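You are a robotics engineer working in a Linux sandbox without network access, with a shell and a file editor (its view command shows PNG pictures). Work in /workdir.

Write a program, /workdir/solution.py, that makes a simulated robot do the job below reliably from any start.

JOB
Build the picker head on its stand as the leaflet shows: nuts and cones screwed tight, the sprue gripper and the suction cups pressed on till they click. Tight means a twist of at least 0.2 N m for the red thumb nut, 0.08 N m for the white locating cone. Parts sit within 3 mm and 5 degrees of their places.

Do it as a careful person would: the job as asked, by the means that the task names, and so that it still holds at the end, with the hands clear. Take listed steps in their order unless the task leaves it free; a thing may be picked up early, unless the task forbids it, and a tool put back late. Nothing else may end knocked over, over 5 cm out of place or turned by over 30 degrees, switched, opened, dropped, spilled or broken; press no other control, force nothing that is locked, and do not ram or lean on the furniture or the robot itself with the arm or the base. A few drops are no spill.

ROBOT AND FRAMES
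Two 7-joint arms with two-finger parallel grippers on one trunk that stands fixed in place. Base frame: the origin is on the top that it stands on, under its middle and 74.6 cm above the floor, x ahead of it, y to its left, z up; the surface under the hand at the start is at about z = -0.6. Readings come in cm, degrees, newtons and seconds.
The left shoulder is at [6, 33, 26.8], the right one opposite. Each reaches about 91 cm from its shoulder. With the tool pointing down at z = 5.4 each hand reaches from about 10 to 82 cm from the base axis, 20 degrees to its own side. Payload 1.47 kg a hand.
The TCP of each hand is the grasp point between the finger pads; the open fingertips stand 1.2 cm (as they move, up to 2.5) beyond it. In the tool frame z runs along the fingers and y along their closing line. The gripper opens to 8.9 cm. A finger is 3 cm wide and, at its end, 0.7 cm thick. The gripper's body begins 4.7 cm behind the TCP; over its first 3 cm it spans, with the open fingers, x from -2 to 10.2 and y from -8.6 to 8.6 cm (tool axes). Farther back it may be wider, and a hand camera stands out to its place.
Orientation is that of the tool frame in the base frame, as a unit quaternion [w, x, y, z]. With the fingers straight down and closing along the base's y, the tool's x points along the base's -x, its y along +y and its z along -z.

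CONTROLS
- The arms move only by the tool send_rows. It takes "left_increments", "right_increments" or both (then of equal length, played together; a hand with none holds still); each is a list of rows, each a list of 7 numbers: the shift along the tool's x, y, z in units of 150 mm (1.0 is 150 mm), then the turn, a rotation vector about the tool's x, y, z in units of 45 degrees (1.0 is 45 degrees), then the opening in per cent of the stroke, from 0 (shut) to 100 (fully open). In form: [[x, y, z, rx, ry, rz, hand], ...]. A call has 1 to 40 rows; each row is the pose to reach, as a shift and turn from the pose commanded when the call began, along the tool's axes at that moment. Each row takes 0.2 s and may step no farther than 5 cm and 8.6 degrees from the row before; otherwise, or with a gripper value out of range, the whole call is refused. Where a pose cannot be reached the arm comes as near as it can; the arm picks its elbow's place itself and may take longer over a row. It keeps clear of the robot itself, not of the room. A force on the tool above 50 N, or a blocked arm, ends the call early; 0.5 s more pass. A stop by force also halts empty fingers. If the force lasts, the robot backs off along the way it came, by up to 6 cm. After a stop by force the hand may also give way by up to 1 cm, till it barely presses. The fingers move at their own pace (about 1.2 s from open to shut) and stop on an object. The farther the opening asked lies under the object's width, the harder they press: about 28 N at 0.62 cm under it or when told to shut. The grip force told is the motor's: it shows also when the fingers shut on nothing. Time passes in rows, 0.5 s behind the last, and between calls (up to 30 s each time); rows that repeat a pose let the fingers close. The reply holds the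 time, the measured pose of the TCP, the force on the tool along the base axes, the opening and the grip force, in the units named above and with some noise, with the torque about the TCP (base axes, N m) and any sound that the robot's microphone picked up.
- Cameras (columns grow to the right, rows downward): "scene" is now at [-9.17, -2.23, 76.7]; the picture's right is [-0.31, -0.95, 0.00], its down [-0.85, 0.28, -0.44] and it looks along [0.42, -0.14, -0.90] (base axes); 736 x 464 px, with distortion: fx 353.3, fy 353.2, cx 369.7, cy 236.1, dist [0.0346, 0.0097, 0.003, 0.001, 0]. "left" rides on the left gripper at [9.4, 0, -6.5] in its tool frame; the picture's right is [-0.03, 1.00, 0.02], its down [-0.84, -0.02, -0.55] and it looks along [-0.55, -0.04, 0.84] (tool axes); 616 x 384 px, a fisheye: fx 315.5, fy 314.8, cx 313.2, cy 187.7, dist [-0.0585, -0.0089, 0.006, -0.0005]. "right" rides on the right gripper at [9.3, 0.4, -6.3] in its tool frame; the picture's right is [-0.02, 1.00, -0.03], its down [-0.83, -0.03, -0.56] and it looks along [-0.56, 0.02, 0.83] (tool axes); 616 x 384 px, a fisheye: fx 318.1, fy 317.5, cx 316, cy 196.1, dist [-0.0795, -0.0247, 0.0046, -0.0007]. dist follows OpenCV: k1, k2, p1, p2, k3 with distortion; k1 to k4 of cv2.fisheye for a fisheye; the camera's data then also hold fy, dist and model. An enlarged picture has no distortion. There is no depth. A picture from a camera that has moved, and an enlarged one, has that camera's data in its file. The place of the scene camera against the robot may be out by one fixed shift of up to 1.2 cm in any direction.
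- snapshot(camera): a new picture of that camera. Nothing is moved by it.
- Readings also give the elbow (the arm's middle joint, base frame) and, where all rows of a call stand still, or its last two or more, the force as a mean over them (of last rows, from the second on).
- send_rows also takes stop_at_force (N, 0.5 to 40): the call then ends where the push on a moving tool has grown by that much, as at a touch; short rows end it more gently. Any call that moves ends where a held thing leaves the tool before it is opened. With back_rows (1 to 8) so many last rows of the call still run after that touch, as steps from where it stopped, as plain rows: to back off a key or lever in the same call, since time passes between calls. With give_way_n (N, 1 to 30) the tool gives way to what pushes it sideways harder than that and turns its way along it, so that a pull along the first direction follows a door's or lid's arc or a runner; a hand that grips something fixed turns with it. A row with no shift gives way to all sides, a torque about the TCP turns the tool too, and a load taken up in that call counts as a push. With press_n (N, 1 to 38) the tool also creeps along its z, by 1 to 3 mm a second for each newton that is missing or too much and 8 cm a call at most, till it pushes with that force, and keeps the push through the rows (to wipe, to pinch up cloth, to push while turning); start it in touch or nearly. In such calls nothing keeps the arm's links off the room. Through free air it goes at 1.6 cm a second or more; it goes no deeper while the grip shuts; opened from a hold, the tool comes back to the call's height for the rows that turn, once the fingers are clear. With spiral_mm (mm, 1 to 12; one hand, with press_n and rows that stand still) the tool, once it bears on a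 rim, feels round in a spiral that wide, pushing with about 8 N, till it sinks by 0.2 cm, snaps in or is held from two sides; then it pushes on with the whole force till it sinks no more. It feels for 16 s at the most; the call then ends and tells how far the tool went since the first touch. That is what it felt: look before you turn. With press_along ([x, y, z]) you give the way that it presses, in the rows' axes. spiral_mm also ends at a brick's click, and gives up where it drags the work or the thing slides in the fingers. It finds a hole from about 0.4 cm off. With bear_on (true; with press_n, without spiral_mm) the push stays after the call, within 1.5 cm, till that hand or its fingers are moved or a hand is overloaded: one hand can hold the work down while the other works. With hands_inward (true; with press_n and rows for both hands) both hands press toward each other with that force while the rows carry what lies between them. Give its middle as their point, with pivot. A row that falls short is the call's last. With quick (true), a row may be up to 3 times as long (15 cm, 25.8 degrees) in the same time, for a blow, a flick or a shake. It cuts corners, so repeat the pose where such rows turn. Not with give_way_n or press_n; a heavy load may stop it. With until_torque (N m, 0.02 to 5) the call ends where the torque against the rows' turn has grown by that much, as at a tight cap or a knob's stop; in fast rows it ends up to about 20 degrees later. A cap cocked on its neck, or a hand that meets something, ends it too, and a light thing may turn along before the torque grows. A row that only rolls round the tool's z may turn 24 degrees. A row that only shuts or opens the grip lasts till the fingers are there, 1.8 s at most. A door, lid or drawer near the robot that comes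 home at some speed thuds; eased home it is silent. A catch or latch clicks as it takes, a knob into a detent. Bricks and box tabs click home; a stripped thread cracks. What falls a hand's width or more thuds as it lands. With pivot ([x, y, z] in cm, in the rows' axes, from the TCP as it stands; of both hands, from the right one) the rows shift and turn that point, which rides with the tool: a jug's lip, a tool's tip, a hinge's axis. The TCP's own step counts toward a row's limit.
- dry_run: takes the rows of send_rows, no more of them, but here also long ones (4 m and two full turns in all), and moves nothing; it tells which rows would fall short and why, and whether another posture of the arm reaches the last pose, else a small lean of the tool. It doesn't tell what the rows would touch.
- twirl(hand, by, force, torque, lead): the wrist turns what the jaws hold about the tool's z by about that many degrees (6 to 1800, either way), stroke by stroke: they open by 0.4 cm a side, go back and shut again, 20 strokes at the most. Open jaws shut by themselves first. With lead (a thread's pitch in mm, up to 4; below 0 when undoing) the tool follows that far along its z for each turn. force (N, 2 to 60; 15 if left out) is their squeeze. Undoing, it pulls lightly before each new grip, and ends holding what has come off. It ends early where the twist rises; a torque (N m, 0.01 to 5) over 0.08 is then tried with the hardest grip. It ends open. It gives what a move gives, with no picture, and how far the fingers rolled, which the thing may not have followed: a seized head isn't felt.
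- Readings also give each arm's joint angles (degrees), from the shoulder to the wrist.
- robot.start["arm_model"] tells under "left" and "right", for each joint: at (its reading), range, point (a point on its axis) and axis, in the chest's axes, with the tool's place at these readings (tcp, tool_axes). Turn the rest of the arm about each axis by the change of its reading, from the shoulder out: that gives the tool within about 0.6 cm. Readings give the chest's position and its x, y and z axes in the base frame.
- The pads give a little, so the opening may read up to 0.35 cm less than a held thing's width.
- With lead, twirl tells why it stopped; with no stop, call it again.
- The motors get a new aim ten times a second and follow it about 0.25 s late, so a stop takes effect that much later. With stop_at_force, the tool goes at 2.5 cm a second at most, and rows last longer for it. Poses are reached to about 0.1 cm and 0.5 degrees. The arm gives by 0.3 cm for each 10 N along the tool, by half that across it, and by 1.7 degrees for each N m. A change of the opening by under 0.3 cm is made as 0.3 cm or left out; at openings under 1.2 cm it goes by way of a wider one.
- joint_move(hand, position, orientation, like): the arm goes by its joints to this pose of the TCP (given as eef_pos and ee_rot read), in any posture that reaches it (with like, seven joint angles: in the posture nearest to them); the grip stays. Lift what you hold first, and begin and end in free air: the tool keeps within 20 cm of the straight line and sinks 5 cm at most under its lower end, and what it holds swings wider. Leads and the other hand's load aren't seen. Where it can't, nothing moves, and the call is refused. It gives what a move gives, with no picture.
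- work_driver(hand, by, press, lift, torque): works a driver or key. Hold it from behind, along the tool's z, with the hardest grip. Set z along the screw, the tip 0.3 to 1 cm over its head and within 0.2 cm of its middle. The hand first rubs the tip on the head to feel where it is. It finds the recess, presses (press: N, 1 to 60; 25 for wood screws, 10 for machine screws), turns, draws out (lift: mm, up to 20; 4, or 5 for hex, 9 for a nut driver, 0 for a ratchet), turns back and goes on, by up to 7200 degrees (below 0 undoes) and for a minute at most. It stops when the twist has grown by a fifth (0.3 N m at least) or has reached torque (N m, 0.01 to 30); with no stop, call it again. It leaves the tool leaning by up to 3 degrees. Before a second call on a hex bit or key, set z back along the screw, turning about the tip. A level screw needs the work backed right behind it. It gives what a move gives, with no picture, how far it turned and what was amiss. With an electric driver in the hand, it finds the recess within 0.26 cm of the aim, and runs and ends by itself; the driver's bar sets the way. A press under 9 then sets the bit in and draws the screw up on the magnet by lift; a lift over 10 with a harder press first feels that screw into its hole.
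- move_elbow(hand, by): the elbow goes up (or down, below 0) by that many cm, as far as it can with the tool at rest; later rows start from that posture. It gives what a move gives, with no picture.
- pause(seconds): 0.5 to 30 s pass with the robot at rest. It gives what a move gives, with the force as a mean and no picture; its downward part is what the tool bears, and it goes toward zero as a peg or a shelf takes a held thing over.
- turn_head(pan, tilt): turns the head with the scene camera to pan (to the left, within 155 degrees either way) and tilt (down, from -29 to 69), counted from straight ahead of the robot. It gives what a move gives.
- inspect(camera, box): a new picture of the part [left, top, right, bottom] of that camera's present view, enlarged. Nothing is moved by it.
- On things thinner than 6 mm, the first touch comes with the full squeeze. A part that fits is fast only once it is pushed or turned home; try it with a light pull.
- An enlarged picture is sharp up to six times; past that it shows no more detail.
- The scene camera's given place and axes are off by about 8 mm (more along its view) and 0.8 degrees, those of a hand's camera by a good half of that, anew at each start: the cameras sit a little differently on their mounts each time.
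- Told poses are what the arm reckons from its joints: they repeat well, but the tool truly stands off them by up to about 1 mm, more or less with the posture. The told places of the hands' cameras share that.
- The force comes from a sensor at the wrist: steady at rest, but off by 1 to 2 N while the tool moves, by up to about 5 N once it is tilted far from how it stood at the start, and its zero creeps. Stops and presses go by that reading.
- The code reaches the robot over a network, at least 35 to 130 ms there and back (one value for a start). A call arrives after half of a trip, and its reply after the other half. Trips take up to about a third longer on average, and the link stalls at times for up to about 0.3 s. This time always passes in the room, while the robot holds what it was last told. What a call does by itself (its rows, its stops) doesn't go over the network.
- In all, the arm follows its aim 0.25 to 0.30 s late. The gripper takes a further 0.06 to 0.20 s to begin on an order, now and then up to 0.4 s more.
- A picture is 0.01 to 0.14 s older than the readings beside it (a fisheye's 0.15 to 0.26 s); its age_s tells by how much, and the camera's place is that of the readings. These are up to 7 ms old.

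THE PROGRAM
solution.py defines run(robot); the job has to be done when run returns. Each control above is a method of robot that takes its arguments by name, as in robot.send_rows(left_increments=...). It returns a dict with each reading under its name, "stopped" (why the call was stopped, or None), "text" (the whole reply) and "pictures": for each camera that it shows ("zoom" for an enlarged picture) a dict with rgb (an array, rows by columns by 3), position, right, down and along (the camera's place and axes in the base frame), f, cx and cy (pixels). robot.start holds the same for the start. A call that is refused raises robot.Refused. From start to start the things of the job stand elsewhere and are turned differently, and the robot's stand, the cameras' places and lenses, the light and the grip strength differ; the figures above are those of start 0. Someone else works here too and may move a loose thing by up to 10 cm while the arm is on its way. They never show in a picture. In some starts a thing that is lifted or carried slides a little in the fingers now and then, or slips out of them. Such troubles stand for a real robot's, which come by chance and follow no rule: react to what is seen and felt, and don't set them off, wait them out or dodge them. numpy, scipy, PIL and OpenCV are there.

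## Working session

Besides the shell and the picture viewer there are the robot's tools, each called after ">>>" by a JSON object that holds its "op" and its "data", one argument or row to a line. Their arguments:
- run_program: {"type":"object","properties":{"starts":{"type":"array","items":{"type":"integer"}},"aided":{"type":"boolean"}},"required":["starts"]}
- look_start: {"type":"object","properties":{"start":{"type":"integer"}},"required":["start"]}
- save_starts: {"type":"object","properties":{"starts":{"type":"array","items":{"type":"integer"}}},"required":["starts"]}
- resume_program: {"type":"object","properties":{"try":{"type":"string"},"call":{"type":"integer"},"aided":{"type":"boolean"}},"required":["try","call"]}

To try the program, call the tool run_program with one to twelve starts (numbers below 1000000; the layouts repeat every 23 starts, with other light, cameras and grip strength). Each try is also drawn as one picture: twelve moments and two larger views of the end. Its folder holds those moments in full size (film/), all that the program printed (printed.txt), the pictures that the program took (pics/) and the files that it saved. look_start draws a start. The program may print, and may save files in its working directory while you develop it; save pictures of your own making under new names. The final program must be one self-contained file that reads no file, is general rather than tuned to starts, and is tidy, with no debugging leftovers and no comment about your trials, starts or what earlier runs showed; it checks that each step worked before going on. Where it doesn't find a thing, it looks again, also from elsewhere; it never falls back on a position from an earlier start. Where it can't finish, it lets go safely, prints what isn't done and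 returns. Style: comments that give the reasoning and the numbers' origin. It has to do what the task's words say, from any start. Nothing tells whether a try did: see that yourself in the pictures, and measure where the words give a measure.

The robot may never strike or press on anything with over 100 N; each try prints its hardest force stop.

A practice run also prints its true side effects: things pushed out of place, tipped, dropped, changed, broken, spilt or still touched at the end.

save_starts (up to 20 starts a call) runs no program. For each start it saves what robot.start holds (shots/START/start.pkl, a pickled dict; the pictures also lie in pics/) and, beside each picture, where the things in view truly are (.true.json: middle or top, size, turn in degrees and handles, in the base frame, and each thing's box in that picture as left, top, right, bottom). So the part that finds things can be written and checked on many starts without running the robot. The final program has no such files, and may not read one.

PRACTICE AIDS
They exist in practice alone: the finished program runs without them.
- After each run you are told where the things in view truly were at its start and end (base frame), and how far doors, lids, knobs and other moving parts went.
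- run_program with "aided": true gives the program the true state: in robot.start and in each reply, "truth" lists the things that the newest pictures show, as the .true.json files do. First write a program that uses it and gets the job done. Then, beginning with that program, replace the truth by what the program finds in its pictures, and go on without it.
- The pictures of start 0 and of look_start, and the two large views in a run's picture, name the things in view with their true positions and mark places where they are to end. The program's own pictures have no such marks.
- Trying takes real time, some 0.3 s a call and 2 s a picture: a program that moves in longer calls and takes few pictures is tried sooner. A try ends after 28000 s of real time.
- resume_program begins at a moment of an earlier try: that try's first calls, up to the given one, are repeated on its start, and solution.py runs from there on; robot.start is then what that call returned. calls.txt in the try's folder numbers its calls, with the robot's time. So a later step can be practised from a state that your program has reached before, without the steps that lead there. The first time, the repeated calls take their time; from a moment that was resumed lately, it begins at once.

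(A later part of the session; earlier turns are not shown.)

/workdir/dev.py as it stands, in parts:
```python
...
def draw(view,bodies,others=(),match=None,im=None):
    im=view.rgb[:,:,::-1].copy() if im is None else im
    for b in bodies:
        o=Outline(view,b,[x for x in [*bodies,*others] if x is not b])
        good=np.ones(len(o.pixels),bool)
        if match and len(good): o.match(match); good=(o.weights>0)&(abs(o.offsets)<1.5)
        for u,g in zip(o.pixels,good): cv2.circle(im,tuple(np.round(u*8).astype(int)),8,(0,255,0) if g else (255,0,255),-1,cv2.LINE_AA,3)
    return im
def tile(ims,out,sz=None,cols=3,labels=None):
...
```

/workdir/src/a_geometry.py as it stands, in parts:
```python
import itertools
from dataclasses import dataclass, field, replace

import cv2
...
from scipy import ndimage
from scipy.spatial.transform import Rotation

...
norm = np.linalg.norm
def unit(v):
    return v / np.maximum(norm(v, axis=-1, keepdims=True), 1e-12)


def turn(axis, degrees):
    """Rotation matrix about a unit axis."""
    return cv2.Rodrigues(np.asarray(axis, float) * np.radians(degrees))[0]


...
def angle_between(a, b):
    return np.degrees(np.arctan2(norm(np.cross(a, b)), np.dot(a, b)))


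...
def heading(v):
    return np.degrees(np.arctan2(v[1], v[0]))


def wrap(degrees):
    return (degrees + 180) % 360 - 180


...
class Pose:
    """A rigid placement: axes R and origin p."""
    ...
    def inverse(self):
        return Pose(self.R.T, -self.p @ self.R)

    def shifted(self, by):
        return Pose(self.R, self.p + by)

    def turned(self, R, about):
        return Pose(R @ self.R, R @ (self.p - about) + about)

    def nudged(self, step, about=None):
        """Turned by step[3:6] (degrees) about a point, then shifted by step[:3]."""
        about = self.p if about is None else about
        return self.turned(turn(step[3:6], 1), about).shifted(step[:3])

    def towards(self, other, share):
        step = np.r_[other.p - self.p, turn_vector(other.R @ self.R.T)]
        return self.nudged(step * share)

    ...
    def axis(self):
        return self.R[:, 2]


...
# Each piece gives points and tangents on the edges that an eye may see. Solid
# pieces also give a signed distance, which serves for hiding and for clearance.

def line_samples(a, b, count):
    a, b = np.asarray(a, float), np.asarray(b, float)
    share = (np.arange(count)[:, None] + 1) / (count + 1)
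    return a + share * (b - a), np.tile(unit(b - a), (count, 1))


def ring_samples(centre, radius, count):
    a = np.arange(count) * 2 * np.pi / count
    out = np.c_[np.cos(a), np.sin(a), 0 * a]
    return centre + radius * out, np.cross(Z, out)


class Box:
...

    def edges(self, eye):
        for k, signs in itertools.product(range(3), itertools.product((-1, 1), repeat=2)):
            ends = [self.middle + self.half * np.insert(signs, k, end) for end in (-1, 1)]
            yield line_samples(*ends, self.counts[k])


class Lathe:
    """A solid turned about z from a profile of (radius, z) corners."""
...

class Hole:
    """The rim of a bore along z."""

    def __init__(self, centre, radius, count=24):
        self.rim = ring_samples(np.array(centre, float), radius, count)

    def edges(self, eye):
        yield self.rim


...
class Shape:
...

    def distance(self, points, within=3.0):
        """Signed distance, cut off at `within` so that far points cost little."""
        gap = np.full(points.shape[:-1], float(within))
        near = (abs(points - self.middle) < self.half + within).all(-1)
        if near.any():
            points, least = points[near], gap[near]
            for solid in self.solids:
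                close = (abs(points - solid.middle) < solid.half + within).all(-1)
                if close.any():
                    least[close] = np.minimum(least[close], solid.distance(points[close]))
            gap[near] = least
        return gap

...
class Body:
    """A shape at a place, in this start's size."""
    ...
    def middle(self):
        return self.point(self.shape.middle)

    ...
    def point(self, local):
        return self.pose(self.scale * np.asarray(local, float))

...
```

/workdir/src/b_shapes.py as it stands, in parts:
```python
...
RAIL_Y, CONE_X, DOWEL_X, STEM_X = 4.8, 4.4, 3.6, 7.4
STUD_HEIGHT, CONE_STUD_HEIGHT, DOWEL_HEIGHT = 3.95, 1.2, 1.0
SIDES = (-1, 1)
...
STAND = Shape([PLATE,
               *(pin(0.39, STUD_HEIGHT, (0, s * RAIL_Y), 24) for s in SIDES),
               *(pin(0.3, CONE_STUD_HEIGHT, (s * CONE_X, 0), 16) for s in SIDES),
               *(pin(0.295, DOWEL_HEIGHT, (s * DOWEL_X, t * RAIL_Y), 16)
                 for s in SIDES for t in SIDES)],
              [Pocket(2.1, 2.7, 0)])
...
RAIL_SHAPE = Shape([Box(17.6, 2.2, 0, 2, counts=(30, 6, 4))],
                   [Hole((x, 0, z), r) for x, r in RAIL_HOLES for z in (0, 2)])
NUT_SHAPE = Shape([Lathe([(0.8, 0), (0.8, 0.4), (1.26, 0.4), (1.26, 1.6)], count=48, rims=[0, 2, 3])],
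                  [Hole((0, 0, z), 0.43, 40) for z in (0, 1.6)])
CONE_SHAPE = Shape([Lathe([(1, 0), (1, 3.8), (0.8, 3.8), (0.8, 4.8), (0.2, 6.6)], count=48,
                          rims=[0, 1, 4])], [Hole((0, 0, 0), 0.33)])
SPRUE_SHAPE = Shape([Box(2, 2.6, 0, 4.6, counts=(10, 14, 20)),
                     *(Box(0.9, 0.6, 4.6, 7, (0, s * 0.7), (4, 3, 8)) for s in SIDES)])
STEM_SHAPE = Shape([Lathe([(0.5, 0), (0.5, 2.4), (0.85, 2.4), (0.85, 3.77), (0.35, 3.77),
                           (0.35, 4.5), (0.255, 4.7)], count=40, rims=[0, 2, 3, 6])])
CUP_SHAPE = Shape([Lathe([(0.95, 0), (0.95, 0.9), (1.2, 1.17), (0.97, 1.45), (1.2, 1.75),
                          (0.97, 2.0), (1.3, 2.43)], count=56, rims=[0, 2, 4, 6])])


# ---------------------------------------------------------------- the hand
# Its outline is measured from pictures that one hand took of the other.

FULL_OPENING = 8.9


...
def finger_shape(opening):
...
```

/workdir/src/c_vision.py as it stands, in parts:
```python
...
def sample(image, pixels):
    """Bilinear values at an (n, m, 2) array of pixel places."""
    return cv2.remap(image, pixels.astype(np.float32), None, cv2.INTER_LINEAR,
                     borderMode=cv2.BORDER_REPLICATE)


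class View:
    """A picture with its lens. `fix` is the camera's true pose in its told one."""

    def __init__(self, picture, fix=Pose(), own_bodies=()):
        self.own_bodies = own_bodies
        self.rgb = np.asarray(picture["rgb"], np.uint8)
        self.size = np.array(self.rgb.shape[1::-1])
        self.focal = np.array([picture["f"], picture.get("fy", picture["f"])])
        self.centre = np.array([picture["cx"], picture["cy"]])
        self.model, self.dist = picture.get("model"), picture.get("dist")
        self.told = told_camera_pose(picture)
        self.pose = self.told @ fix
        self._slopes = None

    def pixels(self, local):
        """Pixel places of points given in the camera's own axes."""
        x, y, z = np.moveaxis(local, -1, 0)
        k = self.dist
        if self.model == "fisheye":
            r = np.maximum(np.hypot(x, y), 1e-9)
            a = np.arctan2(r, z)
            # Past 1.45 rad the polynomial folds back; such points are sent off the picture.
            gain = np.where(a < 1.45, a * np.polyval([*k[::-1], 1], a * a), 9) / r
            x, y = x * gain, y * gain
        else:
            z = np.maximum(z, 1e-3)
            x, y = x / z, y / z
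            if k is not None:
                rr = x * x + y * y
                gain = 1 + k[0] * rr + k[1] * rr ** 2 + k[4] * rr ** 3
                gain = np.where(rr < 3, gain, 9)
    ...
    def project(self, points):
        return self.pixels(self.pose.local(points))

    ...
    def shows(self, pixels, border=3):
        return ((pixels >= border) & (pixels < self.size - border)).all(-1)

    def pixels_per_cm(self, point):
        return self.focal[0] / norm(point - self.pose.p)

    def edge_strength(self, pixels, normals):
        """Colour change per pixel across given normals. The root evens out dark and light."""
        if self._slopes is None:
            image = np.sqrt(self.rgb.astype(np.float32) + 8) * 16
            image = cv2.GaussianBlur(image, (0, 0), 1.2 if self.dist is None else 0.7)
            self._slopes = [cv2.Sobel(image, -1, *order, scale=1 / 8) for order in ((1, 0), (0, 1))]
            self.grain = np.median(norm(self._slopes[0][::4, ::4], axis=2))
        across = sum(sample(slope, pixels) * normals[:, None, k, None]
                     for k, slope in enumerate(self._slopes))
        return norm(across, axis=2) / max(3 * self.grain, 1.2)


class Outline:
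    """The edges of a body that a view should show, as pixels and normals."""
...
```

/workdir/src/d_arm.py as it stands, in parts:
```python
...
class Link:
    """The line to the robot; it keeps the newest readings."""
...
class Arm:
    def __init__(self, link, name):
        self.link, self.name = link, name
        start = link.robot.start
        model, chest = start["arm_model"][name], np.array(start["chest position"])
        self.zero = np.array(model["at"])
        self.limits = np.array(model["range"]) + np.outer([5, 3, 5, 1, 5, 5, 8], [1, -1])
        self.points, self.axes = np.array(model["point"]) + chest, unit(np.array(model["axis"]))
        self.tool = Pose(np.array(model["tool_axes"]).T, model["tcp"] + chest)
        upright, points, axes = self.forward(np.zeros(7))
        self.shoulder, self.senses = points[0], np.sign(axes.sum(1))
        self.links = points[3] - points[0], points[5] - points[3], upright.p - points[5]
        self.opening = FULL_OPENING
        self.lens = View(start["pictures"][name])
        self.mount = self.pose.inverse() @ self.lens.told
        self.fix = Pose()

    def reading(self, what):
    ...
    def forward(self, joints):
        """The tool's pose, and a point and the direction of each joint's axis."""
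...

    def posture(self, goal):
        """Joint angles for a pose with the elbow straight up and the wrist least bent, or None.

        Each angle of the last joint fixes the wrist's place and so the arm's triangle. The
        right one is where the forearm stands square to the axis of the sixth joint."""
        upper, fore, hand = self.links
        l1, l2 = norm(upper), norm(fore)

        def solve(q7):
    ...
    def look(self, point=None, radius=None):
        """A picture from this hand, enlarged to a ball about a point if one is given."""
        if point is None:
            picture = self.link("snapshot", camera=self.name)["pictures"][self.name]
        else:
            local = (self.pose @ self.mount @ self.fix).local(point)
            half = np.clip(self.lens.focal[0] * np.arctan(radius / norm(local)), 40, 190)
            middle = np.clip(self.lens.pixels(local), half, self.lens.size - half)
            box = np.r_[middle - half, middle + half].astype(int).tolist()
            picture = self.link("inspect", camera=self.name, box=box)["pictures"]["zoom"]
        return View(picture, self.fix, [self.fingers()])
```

View /workdir/tmp/a.png

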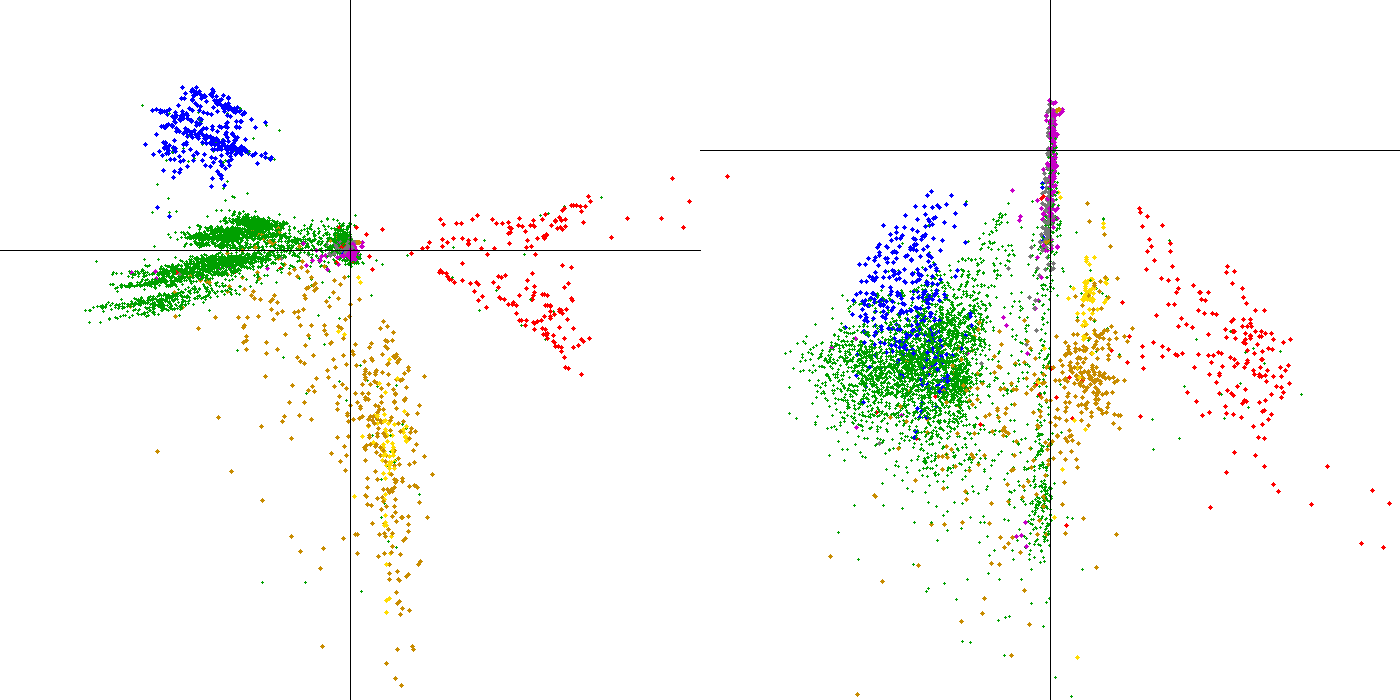

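```bash
cd /workdir && python3 - <<'E'
import re
p='src/a_geometry.py'; s=open(p).read()
s=s.replace('''import itertools
from dataclasses import dataclass, field, replace
''','''import heapq
import itertools
from dataclasses import dataclass, replace
from functools import cached_property, lru_cache
''')
s=s.replace('''from scipy.spatial.transform''','''from scipy.spatial.distance import cdist
from scipy.spatial.transform''')
s=s.replace('''# pieces also give a signed distance, which serves for hiding and for clearance.''','''# pieces also give a signed distance and points on their skin, which serve for
# hiding and for clearance.''')
s=s.replace('''def line_samples(a, b, count):''','''def lattice(*steps):
    """All combinations of the given coordinates, along a last axis."""
    return np.stack(np.meshgrid(*steps, indexing="ij"), -1).astype(float)


def spaced(a, b, spacing):
    """Even steps from a to b, both included, no longer than `spacing`."""
    return np.linspace(a, b, int(np.ceil(norm(np.subtract(b, a)) / spacing)) + 1)


def line_samples(a, b, count):''')
s=s.replace('''    def edges(self, eye):
        for k, signs in''','''    def skin(self, spacing):
        points = lattice(*(spaced(-h, h, spacing) for h in self.half))
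        return self.middle + points[(abs(points) > self.half - 1e-6).any(-1)]

    def edges(self, eye):
        for k, signs in''')
s=s.replace('''    def edges(self, eye):
        for i in self.rims:''','''    def skin(self, spacing):
        corners = np.c_[np.r_[0, self.r, 0], np.r_[self.z[0], self.z, self.z[-1]]]
        profile = np.vstack([spaced(a, b, spacing)[1:] for a, b in zip(corners, corners[1:])])
        return np.vstack([ring_samples(self.at + Z * z, r, int(2 * np.pi * r / spacing) + 1)[0]
                          for r, z in profile])

    def edges(self, eye):
        for i in self.rims:''')
s=s.replace('''class Hole:''','''class Tent:
    """A folded card that stands with its ridge along x."""

    def __init__(self, width, depth, height):
        self.middle, self.half = Z * height / 2, np.array([width, depth, height]) / 2
        self.normal = unit(np.array([0, height, depth / 2]))
        self.faces = [np.array([[-1, s, -1], [1, s, -1], [1, 0, 1], [-1, 0, 1]]) * self.half
                      + self.middle for s in (-1, 1)]

    def distance(self, points):
        over_face = abs(points) @ self.normal - self.normal[1] * self.half[1]
        return np.maximum(over_face, (abs(points - self.middle) - self.half).max(-1))

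    def skin(self, spacing):
        return np.vstack([spaced(low, high, spacing) for a, b, c, d in self.faces
                          for low, high in zip(spaced(a, b, spacing), spaced(d, c, spacing))])

    def edges(self, eye):
        corners = self.faces[int(eye[1] > 0)]
        for k in range(4):
            yield line_samples(corners[k - 1], corners[k], 30)


class Hole:''')
s=s.replace('''    def edges(self, eye):
        points, tangents = zip(*(edge for''','''    @lru_cache(maxsize=None)
    def skin(self, spacing):
        return np.vstack([solid.skin(spacing) for solid in self.solids])

    def edges(self, eye):
        points, tangents = zip(*(edge for''')
s=s.replace('''    def distance(self, points, within=3.0):
        local = self.pose.local(points) / self.scale''','''    def shifted(self, by):
        return self.at(self.pose.shifted(by))

    def spun(self, degrees):
        return self.at(self.pose.turned(turn(Z, degrees), self.middle))

    def skin(self, spacing):
        return self.point(self.shape.skin(spacing))

    def resting_on(self, level):
        return self.shifted(Z * (level - self.skin(0.4)[:, 2].min()))

    def distance(self, points, within=3.0):
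        local = self.pose.local(points) / self.scale''')
open(p,'w').write(s)

p='src/c_vision.py'; s=open(p).read()
s=s.replace('''class View:
    """A picture with its lens. `fix` is the camera's true pose in its told one."""

    def __init__(self, picture, fix=Pose(), own_bodies=()):
        self.own_bodies = own_bodies
''','''def ramp(value, low, high):
    return np.clip((value - low) / (high - low), 0, 1)


@dataclass
class Camera:
    """What is learnt about a camera while it is used."""
    fix: Pose = Pose()            # its true pose in its told one
    white: tuple = None           # how it shows the white of the walls and the arms
    bench: tuple = None           # the bench's log(red / green) and log(blue / green)

    def learn_colours(self, views):
        pixels = np.vstack([view.rgb[::3, ::3].reshape(-1, 3) for view in views])
        pixels = pixels[pixels.max(1) < 250]
        light = pixels.min(1)
        self.white = np.median(pixels[light >= np.percentile(light, 88)], 0).astype(np.float32)
        # The bench is the one large surface that is short of red.
        tints = np.vstack([np.dstack(view.tints()).reshape(-1, 3)[::7] for view in views])
        tints = tints[tints[:, 2] > -2.2]
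        self.bench = np.median(tints[tints[:, 0] < 0.6 * np.percentile(tints[:, 0], 5), :2], 0)


class View:
    """A picture with its lens, and the parts of the robot that stood in front of it."""

    def __init__(self, picture, camera, own_bodies=(), own_balls=()):
        self.picture, self.camera = picture, camera
        self.own_bodies, self.own_balls = own_bodies, own_balls
''')
s=s.replace('''        self.pose = self.told @ fix
        self._slopes = None
''','''        self._slopes = None

    @property
    def pose(self):
        return self.told @ self.camera.fix

    def reduced(self, point, pixels_per_cm):
        """The same view with no more than so many pixels to the cm at a point."""
        factor = int(self.pixels_per_cm(point) / pixels_per_cm + 0.5)
        if factor < 2:
            return self
        width, height = self.size // factor
        rgb = cv2.resize(self.rgb[:height * factor, :width * factor], (width, height),
                         interpolation=cv2.INTER_AREA)
        (f, fy), (cx, cy) = self.focal / factor, (self.centre + 0.5) / factor - 0.5
        return View({**self.picture, "rgb": rgb, "f": f, "fy": fy, "cx": cx, "cy": cy},
                    self.camera, self.own_bodies, self.own_balls)
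''')
s=s.replace('''    def edge_strength(self, pixels, normals):''','''    def tints(self):
        """Logarithms of red and of blue over green, and of the lightness against white."""
        image = (cv2.GaussianBlur(self.rgb.astype(np.float32), (0, 0), 1) + 2) / self.camera.white
        red, green, blue = np.log(cv2.split(image))
        return red - green, blue - green, np.log(image.mean(2))

    @cached_property
    def colours(self):
        """For each colour, how well each pixel shows it, from 0 to 1. The bounds lie in the
        gaps between the clusters that the materials form among these logarithms."""
        red, blue, light = self.tints()
        bench_red, bench_blue = self.camera.bench
        benchlike = red / bench_red                     # sheen takes it from 1 toward 0
        beside = blue - np.clip(benchlike, 0, 1.6) * bench_blue
        grey = ramp(abs(benchlike), 0.45, 0.25) * ramp(abs(blue), 0.35, 0.2)
        maps = {
            "bench": ramp(benchlike, 0.3, 0.5) * ramp(abs(beside), 0.25, 0.15)
                     * ramp(light, -2.4, -2.1),
            "red": ramp(red + 0.6 * np.minimum(blue, 0), 0.12, 0.35) * ramp(light, -2.6, -2.2),
            "blue": ramp(blue - max(bench_blue, 0), 0.12, 0.3) * ramp(red, -0.1, -0.25),
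            "brass": ramp(-np.maximum(beside, blue) - np.maximum(red, 0), 0.1, 0.3)
                     * ramp(light, -2.5, -2.1),
            "pale": grey * ramp(light, -1.05, -0.75),
            "dark": grey * ramp(light, -0.6, -0.9)}
        return {name: image.astype(np.float32) for name, image in maps.items()}

    def uncovered(self, bodies):
        """1 where the picture shows neither these bodies, the robot nor the fisheye's rim."""
        lit = cv2.blur(self.rgb.max(2), (7, 7)) > 9
        rim = norm(lattice(*map(np.arange, self.size)) - self.centre, axis=-1).T > 0.85 * self.focal[0]
        mask = (lit | ~rim).astype(np.uint8)
        ball = unit(Box(2, 2, -1, 1).skin(0.7))
        clouds = [*(b.point(solid.skin(max(b.radius / 12, 0.6)))
                    for b in [*bodies, *self.own_bodies] for solid in b.shape.solids),
                  *(b[:3] + b[3] * ball for b in self.own_balls)]
        for cloud in clouds:
            pixels = self.project(cloud)
            pixels = pixels[self.shows(pixels, -self.size.max() / 2)]
            if len(pixels):
                cv2.fillConvexPoly(mask, cv2.convexHull(pixels.round().astype(np.int32)), 0)
        return cv2.erode(mask, np.ones((3, 3)), borderValue=0).astype(np.float32)

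    def edge_strength(self, pixels, normals):''')
s+='''

def search_body(views, guesses, span, step, others=()):
    """Slide each guess over the level by up to `span` cm; give the one whose outline then lies
    best on edges. The views are coarsened until an edge is about as wide as a step."""
    views = [view.reduced(guesses[0].middle, 1.7 / step) for view in views]
    steps = spaced(-span, span, step)
    shifts = lattice(steps, steps, [0]).reshape(-1, 3)
    found = []
    for body in guesses:
        total, count = np.zeros(len(shifts)), 10
        for view in views:
            outline = Outline(view, body, [*others, *view.own_bodies])
            if len(outline.pixels):
                pixels = view.project(body.point(outline.local)[:, None] + shifts)
                strength = view.edge_strength(pixels, outline.normals)
                total, count = total + (strength / (strength + 2)).sum(0), count + len(pixels)
        found.append((total.max() / count, body.shifted(shifts[total.argmax()])))
    return max(found, key=lambda pair: pair[0])[1]
'''
open(p,'w').write(s)

p='src/b_shapes.py'; s=open(p).read()
s=s.replace('''

# ---------------------------------------------------------------- the hand
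# Its outline is measured from pictures that one hand took of the other.
''','''
RACK_SHAPE = Shape([Box(17, 4, 0, 2.8, counts=(30, 8, 4))])
LEAFLET_SHAPE = Shape([Tent(43.5, 20, 27.5)])


@dataclass(frozen=True, eq=False)
class Kind:
    """A kind of part. Its z points up as it is mounted; the fingers close along its y."""
    name: str
    shape: Shape
    colour: str
    seats: tuple                 # places of its origin, in the stand's frame
    entry: float                 # its height over the seat where it first meets its mate
    grip_z: float                # the height on it of the middle of the grip
    tip_z: float                 # and of the fingertips, in a grip from above
    rests: tuple                 # the other ways it can lie, as turns from upright

    @property
    def is_round(self):
        return isinstance(self.shape.solids[0], Lathe)


def corner_seats(z):
    return tuple((s * STEM_X, t * RAIL_Y, z) for s in SIDES for t in SIDES)


RAIL = Kind("rail", RAIL_SHAPE, "pale", tuple((0, s * RAIL_Y, 0) for s in SIDES),
            entry=STUD_HEIGHT, grip_z=1.2, tip_z=0.5, rests=(turn(X, 90),))
NUT = Kind("thumb nut", NUT_SHAPE, "red", tuple((0, s * RAIL_Y, 2) for s in SIDES),
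           entry=STUD_HEIGHT - 2, grip_z=1.0, tip_z=0.42, rests=(turn(Y, 90), turn(Y, 180)))
CONE = Kind("locating cone", CONE_SHAPE, "pale", tuple((s * CONE_X, 0, 0) for s in SIDES),
            entry=CONE_STUD_HEIGHT, grip_z=2.6, tip_z=2.3, rests=(turn(Y, 90),))
SPRUE = Kind("sprue gripper", SPRUE_SHAPE, "brass", ((0, 0, -0.9),),
             entry=0.9, grip_z=3.2, tip_z=3.0, rests=(turn(Y, 90), turn(Y, 90) @ turn(Z, 90)))
STEM = Kind("cup stem", STEM_SHAPE, "brass", corner_seats(-0.4),
            entry=2.4, grip_z=3.1, tip_z=2.65, rests=(turn(Y, 86),))
CUP = Kind("suction cup", CUP_SHAPE, "blue", corner_seats(3.4),
           entry=0.9, grip_z=1.4, tip_z=0.5, rests=(turn(Y, 85), turn(Y, 180)))
KINDS = (RAIL, NUT, CONE, SPRUE, STEM, CUP)          # in the leaflet's order


@dataclass(eq=False)
class Part(Body):
    kind: Kind = None

    @property
    def grip_point(self):
        return self.point(Z * self.kind.grip_z)

    @property
    def lean(self):
        return angle_between(self.pose.axis, Z)


# --------------------------------------------------------------- the robot
# Its outline is measured from pictures that each hand took of the rest.

def fixed(*solids, pose=Pose()):
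    return Body(Shape(solids), pose)


MAST = [fixed(Lathe([(5.4, -1), (5.4, 5.5), (4, 7.5)]), Box(21.2, 5.4, 7.5, 10.3, (-2.4, 0))),
        fixed(Box(2.4, 2.4, 0, 60), Box(14, 14, 60, 76), pose=Pose(turn(Y, -12), 9 * Z))]
ARM_FEET = [fixed(Box(16.4, 13, -1, 0), Lathe([(6.3, 0), (6.3, 1.2)]), Box(7, 5, 1, 6, (-7.5, 0)),
                  pose=Pose(p=(6, 33 * s, 0))) for s in SIDES]
''')
s=s.replace('''(1.3, 2.43)], count=56, rims=[0, 2, 4, 6])])

RACK''','''(1.3, 2.43)], count=56, rims=[0, 2, 4, 6])])
RACK''')
s+='''

PALM = Shape([Box(4.4, 10.2, -7, -4.7, (0.2, 0)), Box(7.6, 10.2, -15, -7, (0.1, 0)),
              Box(2.6, 3.4, -12.1, -8.1, (-4.4, 0)),             # plug
              Box(3.6, 3, -10, -5.9, (9.2, 0.2)),                # camera
              Box(6, 1.6, -14.5, -8.5, (6.6, 0.2))])             # its stalk


def balls(points, radius):
    return np.c_[points, np.full(len(points), radius)]


@lru_cache(maxsize=None)
def hand_balls(opening):
    """Points on the hand, each with the gap that it must keep: small at the fingers, which
    are placed by a close look, and larger behind them."""
    fingers = finger_shape(opening).solids
    return np.vstack([*(balls(solid.skin(0.55), 0.14) for solid in fingers[:4]),
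                      *(balls(solid.skin(1.3), 0.6) for solid in fingers[4:]),
                      balls(PALM.skin(1.6), 0.7)])
'''
open(p,'w').write(s)

p='src/d_arm.py'; s=open(p).read()
s=s.replace('''        self.lens = View(start["pictures"][name])
        self.mount = self.pose.inverse() @ self.lens.told
        self.fix = Pose()
''','''        self.inward = -np.sign(self.shoulder[1])          # the arms are mirror images
        self.camera = Camera()
        self.lens = View(start["pictures"][name], self.camera)
        self.mount = self.pose.inverse() @ self.lens.told
''')
s=s.replace('''    def posture(self, goal):''','''    def balls(self, joints):
        """Balls that fill the arm: those of the upper arm with its column, and the rest."""
        tool, points, axes = self.forward(joints)
        axes = axes * self.senses[:, None]
        shoulder, elbow, wrist = points[1::2]
        out, up, across, on = axes[1] * self.inward, axes[2], -axes[3] * self.inward, axes[4]

        def chain(radius, *corners):
            return balls(np.vstack([spaced(a, b, 4.1) for a, b in zip(corners, corners[1:])]), radius)

        return (chain(5.3, shoulder - 24 * Z, shoulder - out, shoulder + 8 * out,
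                      shoulder + 8 * out + 15 * up, shoulder + 13 * up, shoulder + 22 * up),
                np.vstack([chain(4.9, elbow - 2 * across, elbow + 7 * across,
                                 wrist + 6 * across - 24 * on, wrist - 20 * on, wrist - 10 * on),
                           chain(4.3, wrist - 8 * on, wrist + 4 * axes[5], wrist - 4 * axes[5]),
                           chain(4, wrist, tool(-25 * Z), tool(-17 * Z))]))

    def posture(self, goal):''')
s=s.replace("self.pose @ self.mount @ self.fix","self.pose @ self.mount @ self.camera.fix").replace("View(picture, self.fix, [self.fingers()])","View(picture, self.camera, [self.fingers()])")
open(p,'w').write(s)
E
cat > src/e_finding.py <<'E'
# ---------------------------------------------------------- finding things

class Chart:
    """A grid over the bench on which pictures are laid, as if seen from straight above."""

    def __init__(self, views, low, high, cell, known=()):
        self.views, self.cell = views, cell
        self.places = lattice(*(np.arange(a, b, cell) for a, b in zip(low[:2], high[:2])), [0])[:, :, 0]
        self.masks = [view.uncovered(known) for view in views]
        self.free = np.ones(self.places.shape[:2], bool)
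        self.layers = {}

    def layer(self, colour, level):
        """For each view, how much each place shows of a colour and how well it is seen."""
        for view, mask in zip(self.views, self.masks):
            pixels = view.project(self.places + level * Z)
            steepness = unit(view.pose.p - self.places - level * Z)[..., 2]
            yield sample(view.colours[colour], pixels), sample(mask, pixels) * steepness ** 4

    def mean(self, colour, level):
        key = colour, round(2 * level) / 2
        if key not in self.layers:
            shown, seen = np.swapaxes(list(self.layer(*key)), 0, 1)
            self.layers[key] = ((shown * seen).sum(0) / (seen.sum(0) + 1e-3)).astype(np.float32)
        return self.layers[key] * self.free

    def cross_out(self, body, margin):
        """Leave out the places that a body takes up, at any height."""
        near = norm((self.places - body.middle)[..., :2], axis=-1) < body.radius + margin
        heights = body.skin(max(body.radius / 8, 0.4))[:, 2]
        for z in np.linspace(heights.min(), heights.max(), 5):
            self.free[near] &= body.distance(self.places[near] + z * Z, margin + 0.1) > margin

    def match(self, body, colour, level, yaws):
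        """Where a body's section at a level is best filled with a colour and its rim is not.
        The body is given at x = y = 0. Gives the merit, at most 1, and the body at that place."""
        steps = np.arange(0, body.radius + norm(body.middle[:2]) + 1.5, self.cell)
        patch = lattice(*[np.r_[-steps[:0:-1], steps]] * 2, [level])[:, :, 0]
        gap = replace(body, shape=Shape(body.shape.solids[:1])).distance(patch, 9)
        inside, rim = gap < 0.05, (gap > 0.3) & (gap < 0.9 + body.radius / 12)
        kernel = (inside / inside.sum() - rim / rim.sum()).astype(np.float32)
        image, found = self.mean(colour, level), []
        for yaw in yaws:
            spin = cv2.getRotationMatrix2D((len(steps) - 1,) * 2, float(yaw), 1)
            merit = cv2.filter2D(image, -1, cv2.warpAffine(kernel, spin, kernel.shape),
                                 borderType=cv2.BORDER_CONSTANT)
            found.append((merit.max(), yaw, merit.argmax()))
        merit, yaw, index = max(found)
        return merit, body.at(Pose(turn(Z, yaw), self.places.reshape(-1, 3)[index]) @ body.pose)


def find_bench(views):
    """The bench top as a thin slab whose x points to its far edge."""
    chart = Chart(views, (-60, -120), (110, 120), 1.0)
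    shown = ndimage.binary_opening(chart.mean("bench", 0) > 0.8, iterations=2)
    labels, _ = ndimage.label(ndimage.binary_closing(shown, iterations=2))
    largest = labels == np.bincount(labels[labels > 0]).argmax()
    middle, (size_x, size_y), yaw = cv2.minAreaRect(chart.places[largest][:, :2].astype(np.float32))
    if size_x > size_y:
        size_x, size_y, yaw = size_y, size_x, yaw + 90
    return fixed(Box(size_x, size_y, -1, 0), pose=Pose(turn(Z, wrap(2 * yaw) / 2), (*middle, 0)))


def inset(bench, points):
    """How far inside the bench's outline points lie."""
    return (bench.shape.half - abs(bench.pose.local(points)))[..., :2].min(-1)


def bench_chart(views, bench, cell, known):
    corners = bench.skin(200)
    chart = Chart(views, corners.min(0), corners.max(0), cell, [*MAST, *known])
    chart.free &= inset(bench, chart.places) > 1
    for foot in ARM_FEET:
        chart.free &= norm(chart.places - foot.pose.p, axis=-1) > 7
    return chart


def find_leaflet(views, bench):
    chart = bench_chart(views, bench, 1.0, [])
    merit, leaflet = chart.match(Body(LEAFLET_SHAPE, Pose()), "pale", 0.5, range(0, 180, 3))
    if merit < 0.35:
        return None
    guesses = [replace(leaflet.spun(yaw), scale=scale)
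               for yaw in spaced(-6, 6, 1.5) for scale in spaced(0.92, 1.08, 0.02)]
    return search_body(views, guesses, 4.5, 0.5)


def find_stand(views, bench, known):
    """The stand's rough place: the one dark square of its size."""
    chart = bench_chart(views, bench, 0.5, [*ARM_FEET, *known])
    merit, stand = chart.match(Body(STAND, Pose(p=4 * Z)), "dark", 3, range(0, 90, 5))
    if merit < 0.25:
        return None
    return search_body(views, [stand.spun(yaw) for yaw in range(0, 180, 4)], 2, 0.4)


def resting_parts(kind, scale, level):
    """A part in each of its resting poses, with its grip point over x = y = 0."""
    for R in (np.eye(3), *kind.rests):
        part = Part(kind.shape, Pose(R), scale, kind)
        yield part.shifted(-part.grip_point).resting_on(level)


def match_part(chart, part):
    upright_round = part.kind.is_round and abs(part.pose.axis[2]) > 0.9
    yaws = [0] if upright_round else range(0, 180, 3) if part.kind is RAIL else range(0, 360, 10)
    return chart.match(part, part.kind.colour, part.grip_point[2], yaws)
E
cat >> dev.py <<'E'
def offline(start):
    class Rb: pass
    Rb.start=pickle.load(open(f'/workdir/shots/{start}/start.pkl','rb'))
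    link=Link(Rb); return dict(left=Arm(link,'left'),right=Arm(link,'right'))
def mkview(p,A,cams):
    own=[Body(finger_shape(p['w']),Pose(*p['tool']))] if 'tool' in p else []
    B=[]
    for h,a in A.items():
        q=np.array(p['joints'][h]); up,fore=a.balls(q); B.append(up)
        if h!=p['cam']: B.append(fore); T=a.forward(q)[0]; own+=[Body(PALM,T),Body(finger_shape(8.9),T)]
    return View(p['pic'],cams[p['cam']],own,np.vstack(B))
E
cat > tmp/p1.py <<'E'
exec(open('/workdir/dev.py').read())
ims=[]
for s in (0,2,4,5,6,9,10,11):
    A=offline(s); cams={h:Camera() for h in('left','right','scene')}
    P=[p for p in pickle.load(open(f'runs/009_start{s}/pics.pkl','rb'))+pickle.load(open(f'runs/011_start{s}/pics.pkl','rb')) if p['tag'] in('survey','scene')]
    V=[mkview(p,A,cams) for p in P]
    for h,c in cams.items(): c.learn_colours([v for v in V if v.camera is c])
    t0=time.time(); bench=find_bench(V[8:]); t1=time.time(); leaf=find_leaflet(V[:8],bench); t2=time.time(); st=find_stand(V[:8],bench,[leaf]); t3=time.time()
    T={t['name']+str(t['centre']):t for p in P[:8] for t in p['truth']}.values()
    tl=[t for t in T if 'leaf' in t['name']][0]
    print(s,*[c.bench for c in cams.values()],'bench',bench.pose.p,2*bench.shape.half,round(heading(bench.pose.R[:,0]),1),'leaf',leaf.pose.p[:2]-tl['centre'][:2],round(wrap(2*(heading(leaf.pose.R[:,0])-tl['yaw']))/2,1),round(leaf.scale*43.5-tl['size'][0],1),'stand',st.pose.p,round(heading(st.pose.R[:,0])),np.diff([t0,t1,t2,t3]))
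    for v in (V[9],V[6]):
        im=(v.rgb[:,:,::-1]*(.6+.4*v.uncovered([*MAST,*ARM_FEET])[...,None])).astype(np.uint8); ims.append(draw(v,[bench,leaf,st],im=im))
tile(ims,'tmp/a.png',480,4)
E
python3 tmp/p1.py
```

```text
Traceback (most recent call last):
  File "/workdir/tmp/p1.py", line 8, in <module>
    t0=time.time(); bench=find_bench(V[8:]); t1=time.time(); leaf=find_leaflet(V[:8],bench); t2=time.time(); st=find_stand(V[:8],bench,[leaf]); t3=time.time()
                          ~~~~~~~~~~^^^^^^^
  File "/workdir/src/e_finding.py", line 54, in find_bench
    chart = Chart(views, (-60, -120), (110, 120), 1.0)
  File "/workdir/src/e_finding.py", line 9, in __init__
    self.masks = [view.uncovered(known) for view in views]
                  ~~~~~~~~~~~~~~^^^^^^^
  File "/workdir/src/c_vision.py", line 153, in uncovered
    cv2.fillConvexPoly(mask, cv2.convexHull(pixels.round().astype(np.int32)), 0)
    ~~~~~~~~~~~~~~~~~~^^^^^^^^^^^^^^^^^^^^^^^^^^^^^^^^^^^^^^^^^^^^^^^^^^^^^^^^^^
cv2.error: OpenCV(4.12.0) :-1: error: (-5:Bad argument) in function 'fillConvexPoly'
> Overload resolution failed:
>  - Layout of the output array img is incompatible with cv::Mat
>  - Expected Ptr<cv::UMat> for argument 'img'
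```

View /workdir/tmp/a.png

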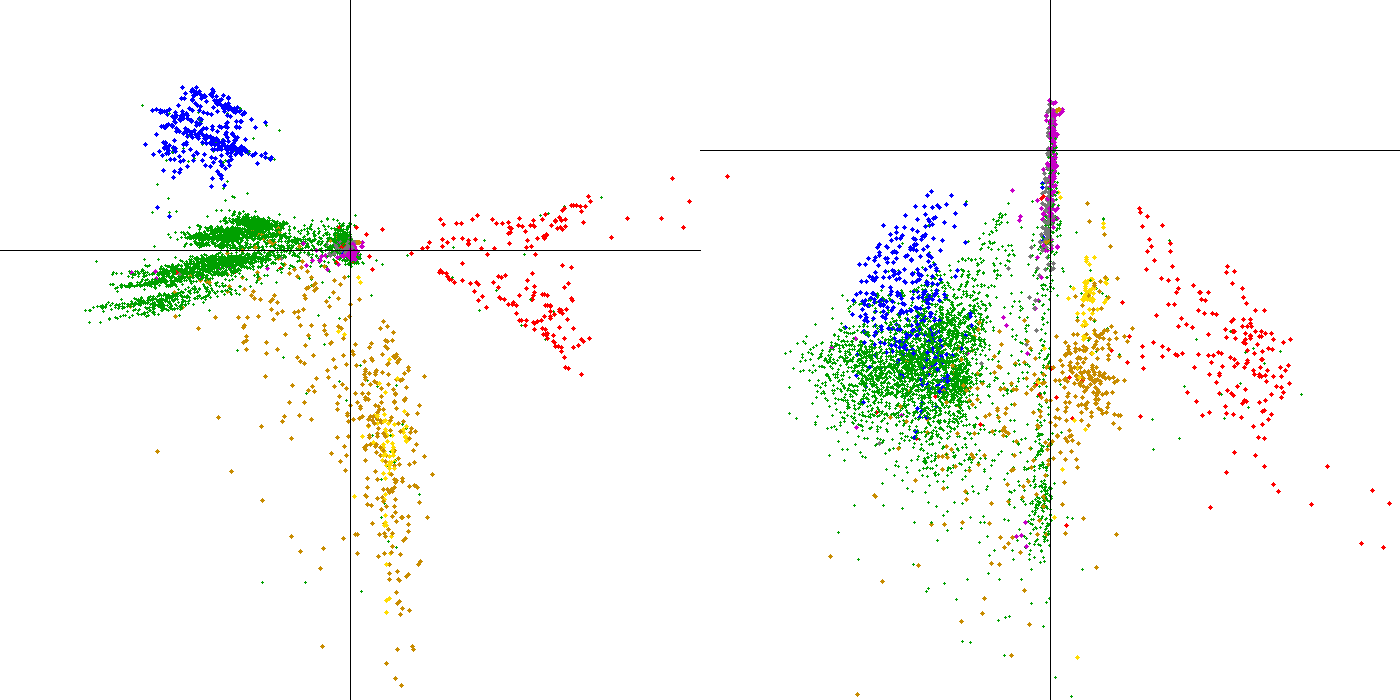

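```bash
cd /workdir && python3 - <<'E'
p='src/c_vision.py'; s=open(p).read()
s=s.replace('''        lit = cv2.blur(self.rgb.max(2), (7, 7)) > 9
        rim = norm(lattice(*map(np.arange, self.size)) - self.centre, axis=-1).T > 0.85 * self.focal[0]
        mask = (lit | ~rim).astype(np.uint8)
''','''        mask = np.zeros(self.rgb.shape[:2], np.uint8)
        rim = 0.92 * self.focal[0] if self.model == "fisheye" else 9 * self.focal[0]
        cv2.circle(mask, self.centre.astype(int), int(rim), 1, cv2.FILLED)
''').replace('self.rgb = np.asarray(picture["rgb"], np.uint8)','self.rgb = np.ascontiguousarray(picture["rgb"], np.uint8)')
open(p,'w').write(s)
E
python3 - <<'E'
exec(open('/workdir/dev.py').read())
for s in (0,2,4,5,6,9,10,11):
  P=pickle.load(open(f'/workdir/runs/009_start{s}/pics.pkl','rb'))
  for p in (P[1],P[6]):
    v=View(p['pic'],Camera()); y,x=np.nonzero(cv2.blur(v.rgb.max(2),(3,3))>60); print(round(np.hypot(x-v.centre[0],y-v.centre[1]).max()/v.focal[0],2),v.focal[0],end=' | ')
E
python3 tmp/p1.py
```

```text
1.04 315.5 | 0.98 318.1 | 1.07 293.3 | 1.02 309.9 | 1.04 298.5 | 1.07 290.0 | 1.04 317.9 | 0.96 324.1 | 1.03 302.1 | 0.99 321.9 | 0.98 314.9 | 1.04 316.8 | 1.05 316.3 | 1.06 311.0 | 1.12 300.6 | 1.03 327.1 | 0 [-0.769 -0.072] [-0.77  -0.106] [-0.643 -0.07 ] bench [35.259 -7.956  0.   ] [ 81.069 119.172   1.   ] -2.3 leaf [ 0.944 -0.836] -3.0 1.7 stand [ 27.844 -18.136   4.   ] 89 [0.102 1.196 4.071]
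2 [-0.61   0.018] [-0.606  0.041] [-0.521  0.02 ] bench [30.5  9.   0. ] [ 81.317 140.714   1.   ] -45.0 leaf [-0.1 -0.2] -1.0 -0.4 stand [26.  14.9  4. ] 45 [0.069 1.916 3.809]
4 [-0.862 -0.114] [-0.894 -0.148] [-0.996 -0.16 ] bench [ 26.406 -16.537   0.   ] [ 81.663 142.594   1.   ] -5.2 leaf [-0.513 -0.238] 0.0 -1.5 stand [ 19.787 -16.338   4.   ] -99 [0.068 1.505 3.902]
5 [-0.499  0.154] [-0.437  0.128] [-0.493  0.121] bench [ 31.  -17.5   0. ] [ 78. 137.   1.] 0.0 leaf [0.4 0.8] 0.0 -0.6 stand [ 27.4 -18.1   4. ] 89 [0.066 1.234 4.003]
6 [-0.459  0.092] [-0.51   0.144] [-0.467  0.123] bench [28.973 -6.599  0.   ] [ 82.873 144.083   1.   ] 6.6 leaf [ 7.852 -4.015] 3.0 -2.7 stand [23.052 -7.415  4.   ] 97 [0.073 1.408 3.794]
9 [-0.657  0.086] [-0.586  0.102] [-0.771  0.069] bench [ 29.39  -21.056   0.   ] [ 79.907 140.965   1.   ] -2.3 leaf [ 0.414 -0.4  ] -1.0 0.6 stand [ 24.114 -20.9     4.   ] 89 [0.068 1.303 3.726]
10 [-0.888 -0.285] [-0.953 -0.253] [-0.916 -0.295] bench [28.688 -9.44   0.   ] [ 80.379 139.439   1.   ] 5.8 leaf [0.129 0.321] 0.0 -0.7 stand [ 23.129 -10.879   4.   ] 97 [0.069 1.496 3.759]
11 [-0.581 -0.043] [-0.615 -0.043] [-0.712 -0.045] bench [28.753  6.914  0.   ] [79.134 94.161  1.   ] 2.2 leaf [ 1.306 -2.353] 0.0 4.2 stand [ 27.406 -18.053   4.   ] 93 [0.069 0.988 3.902]
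```

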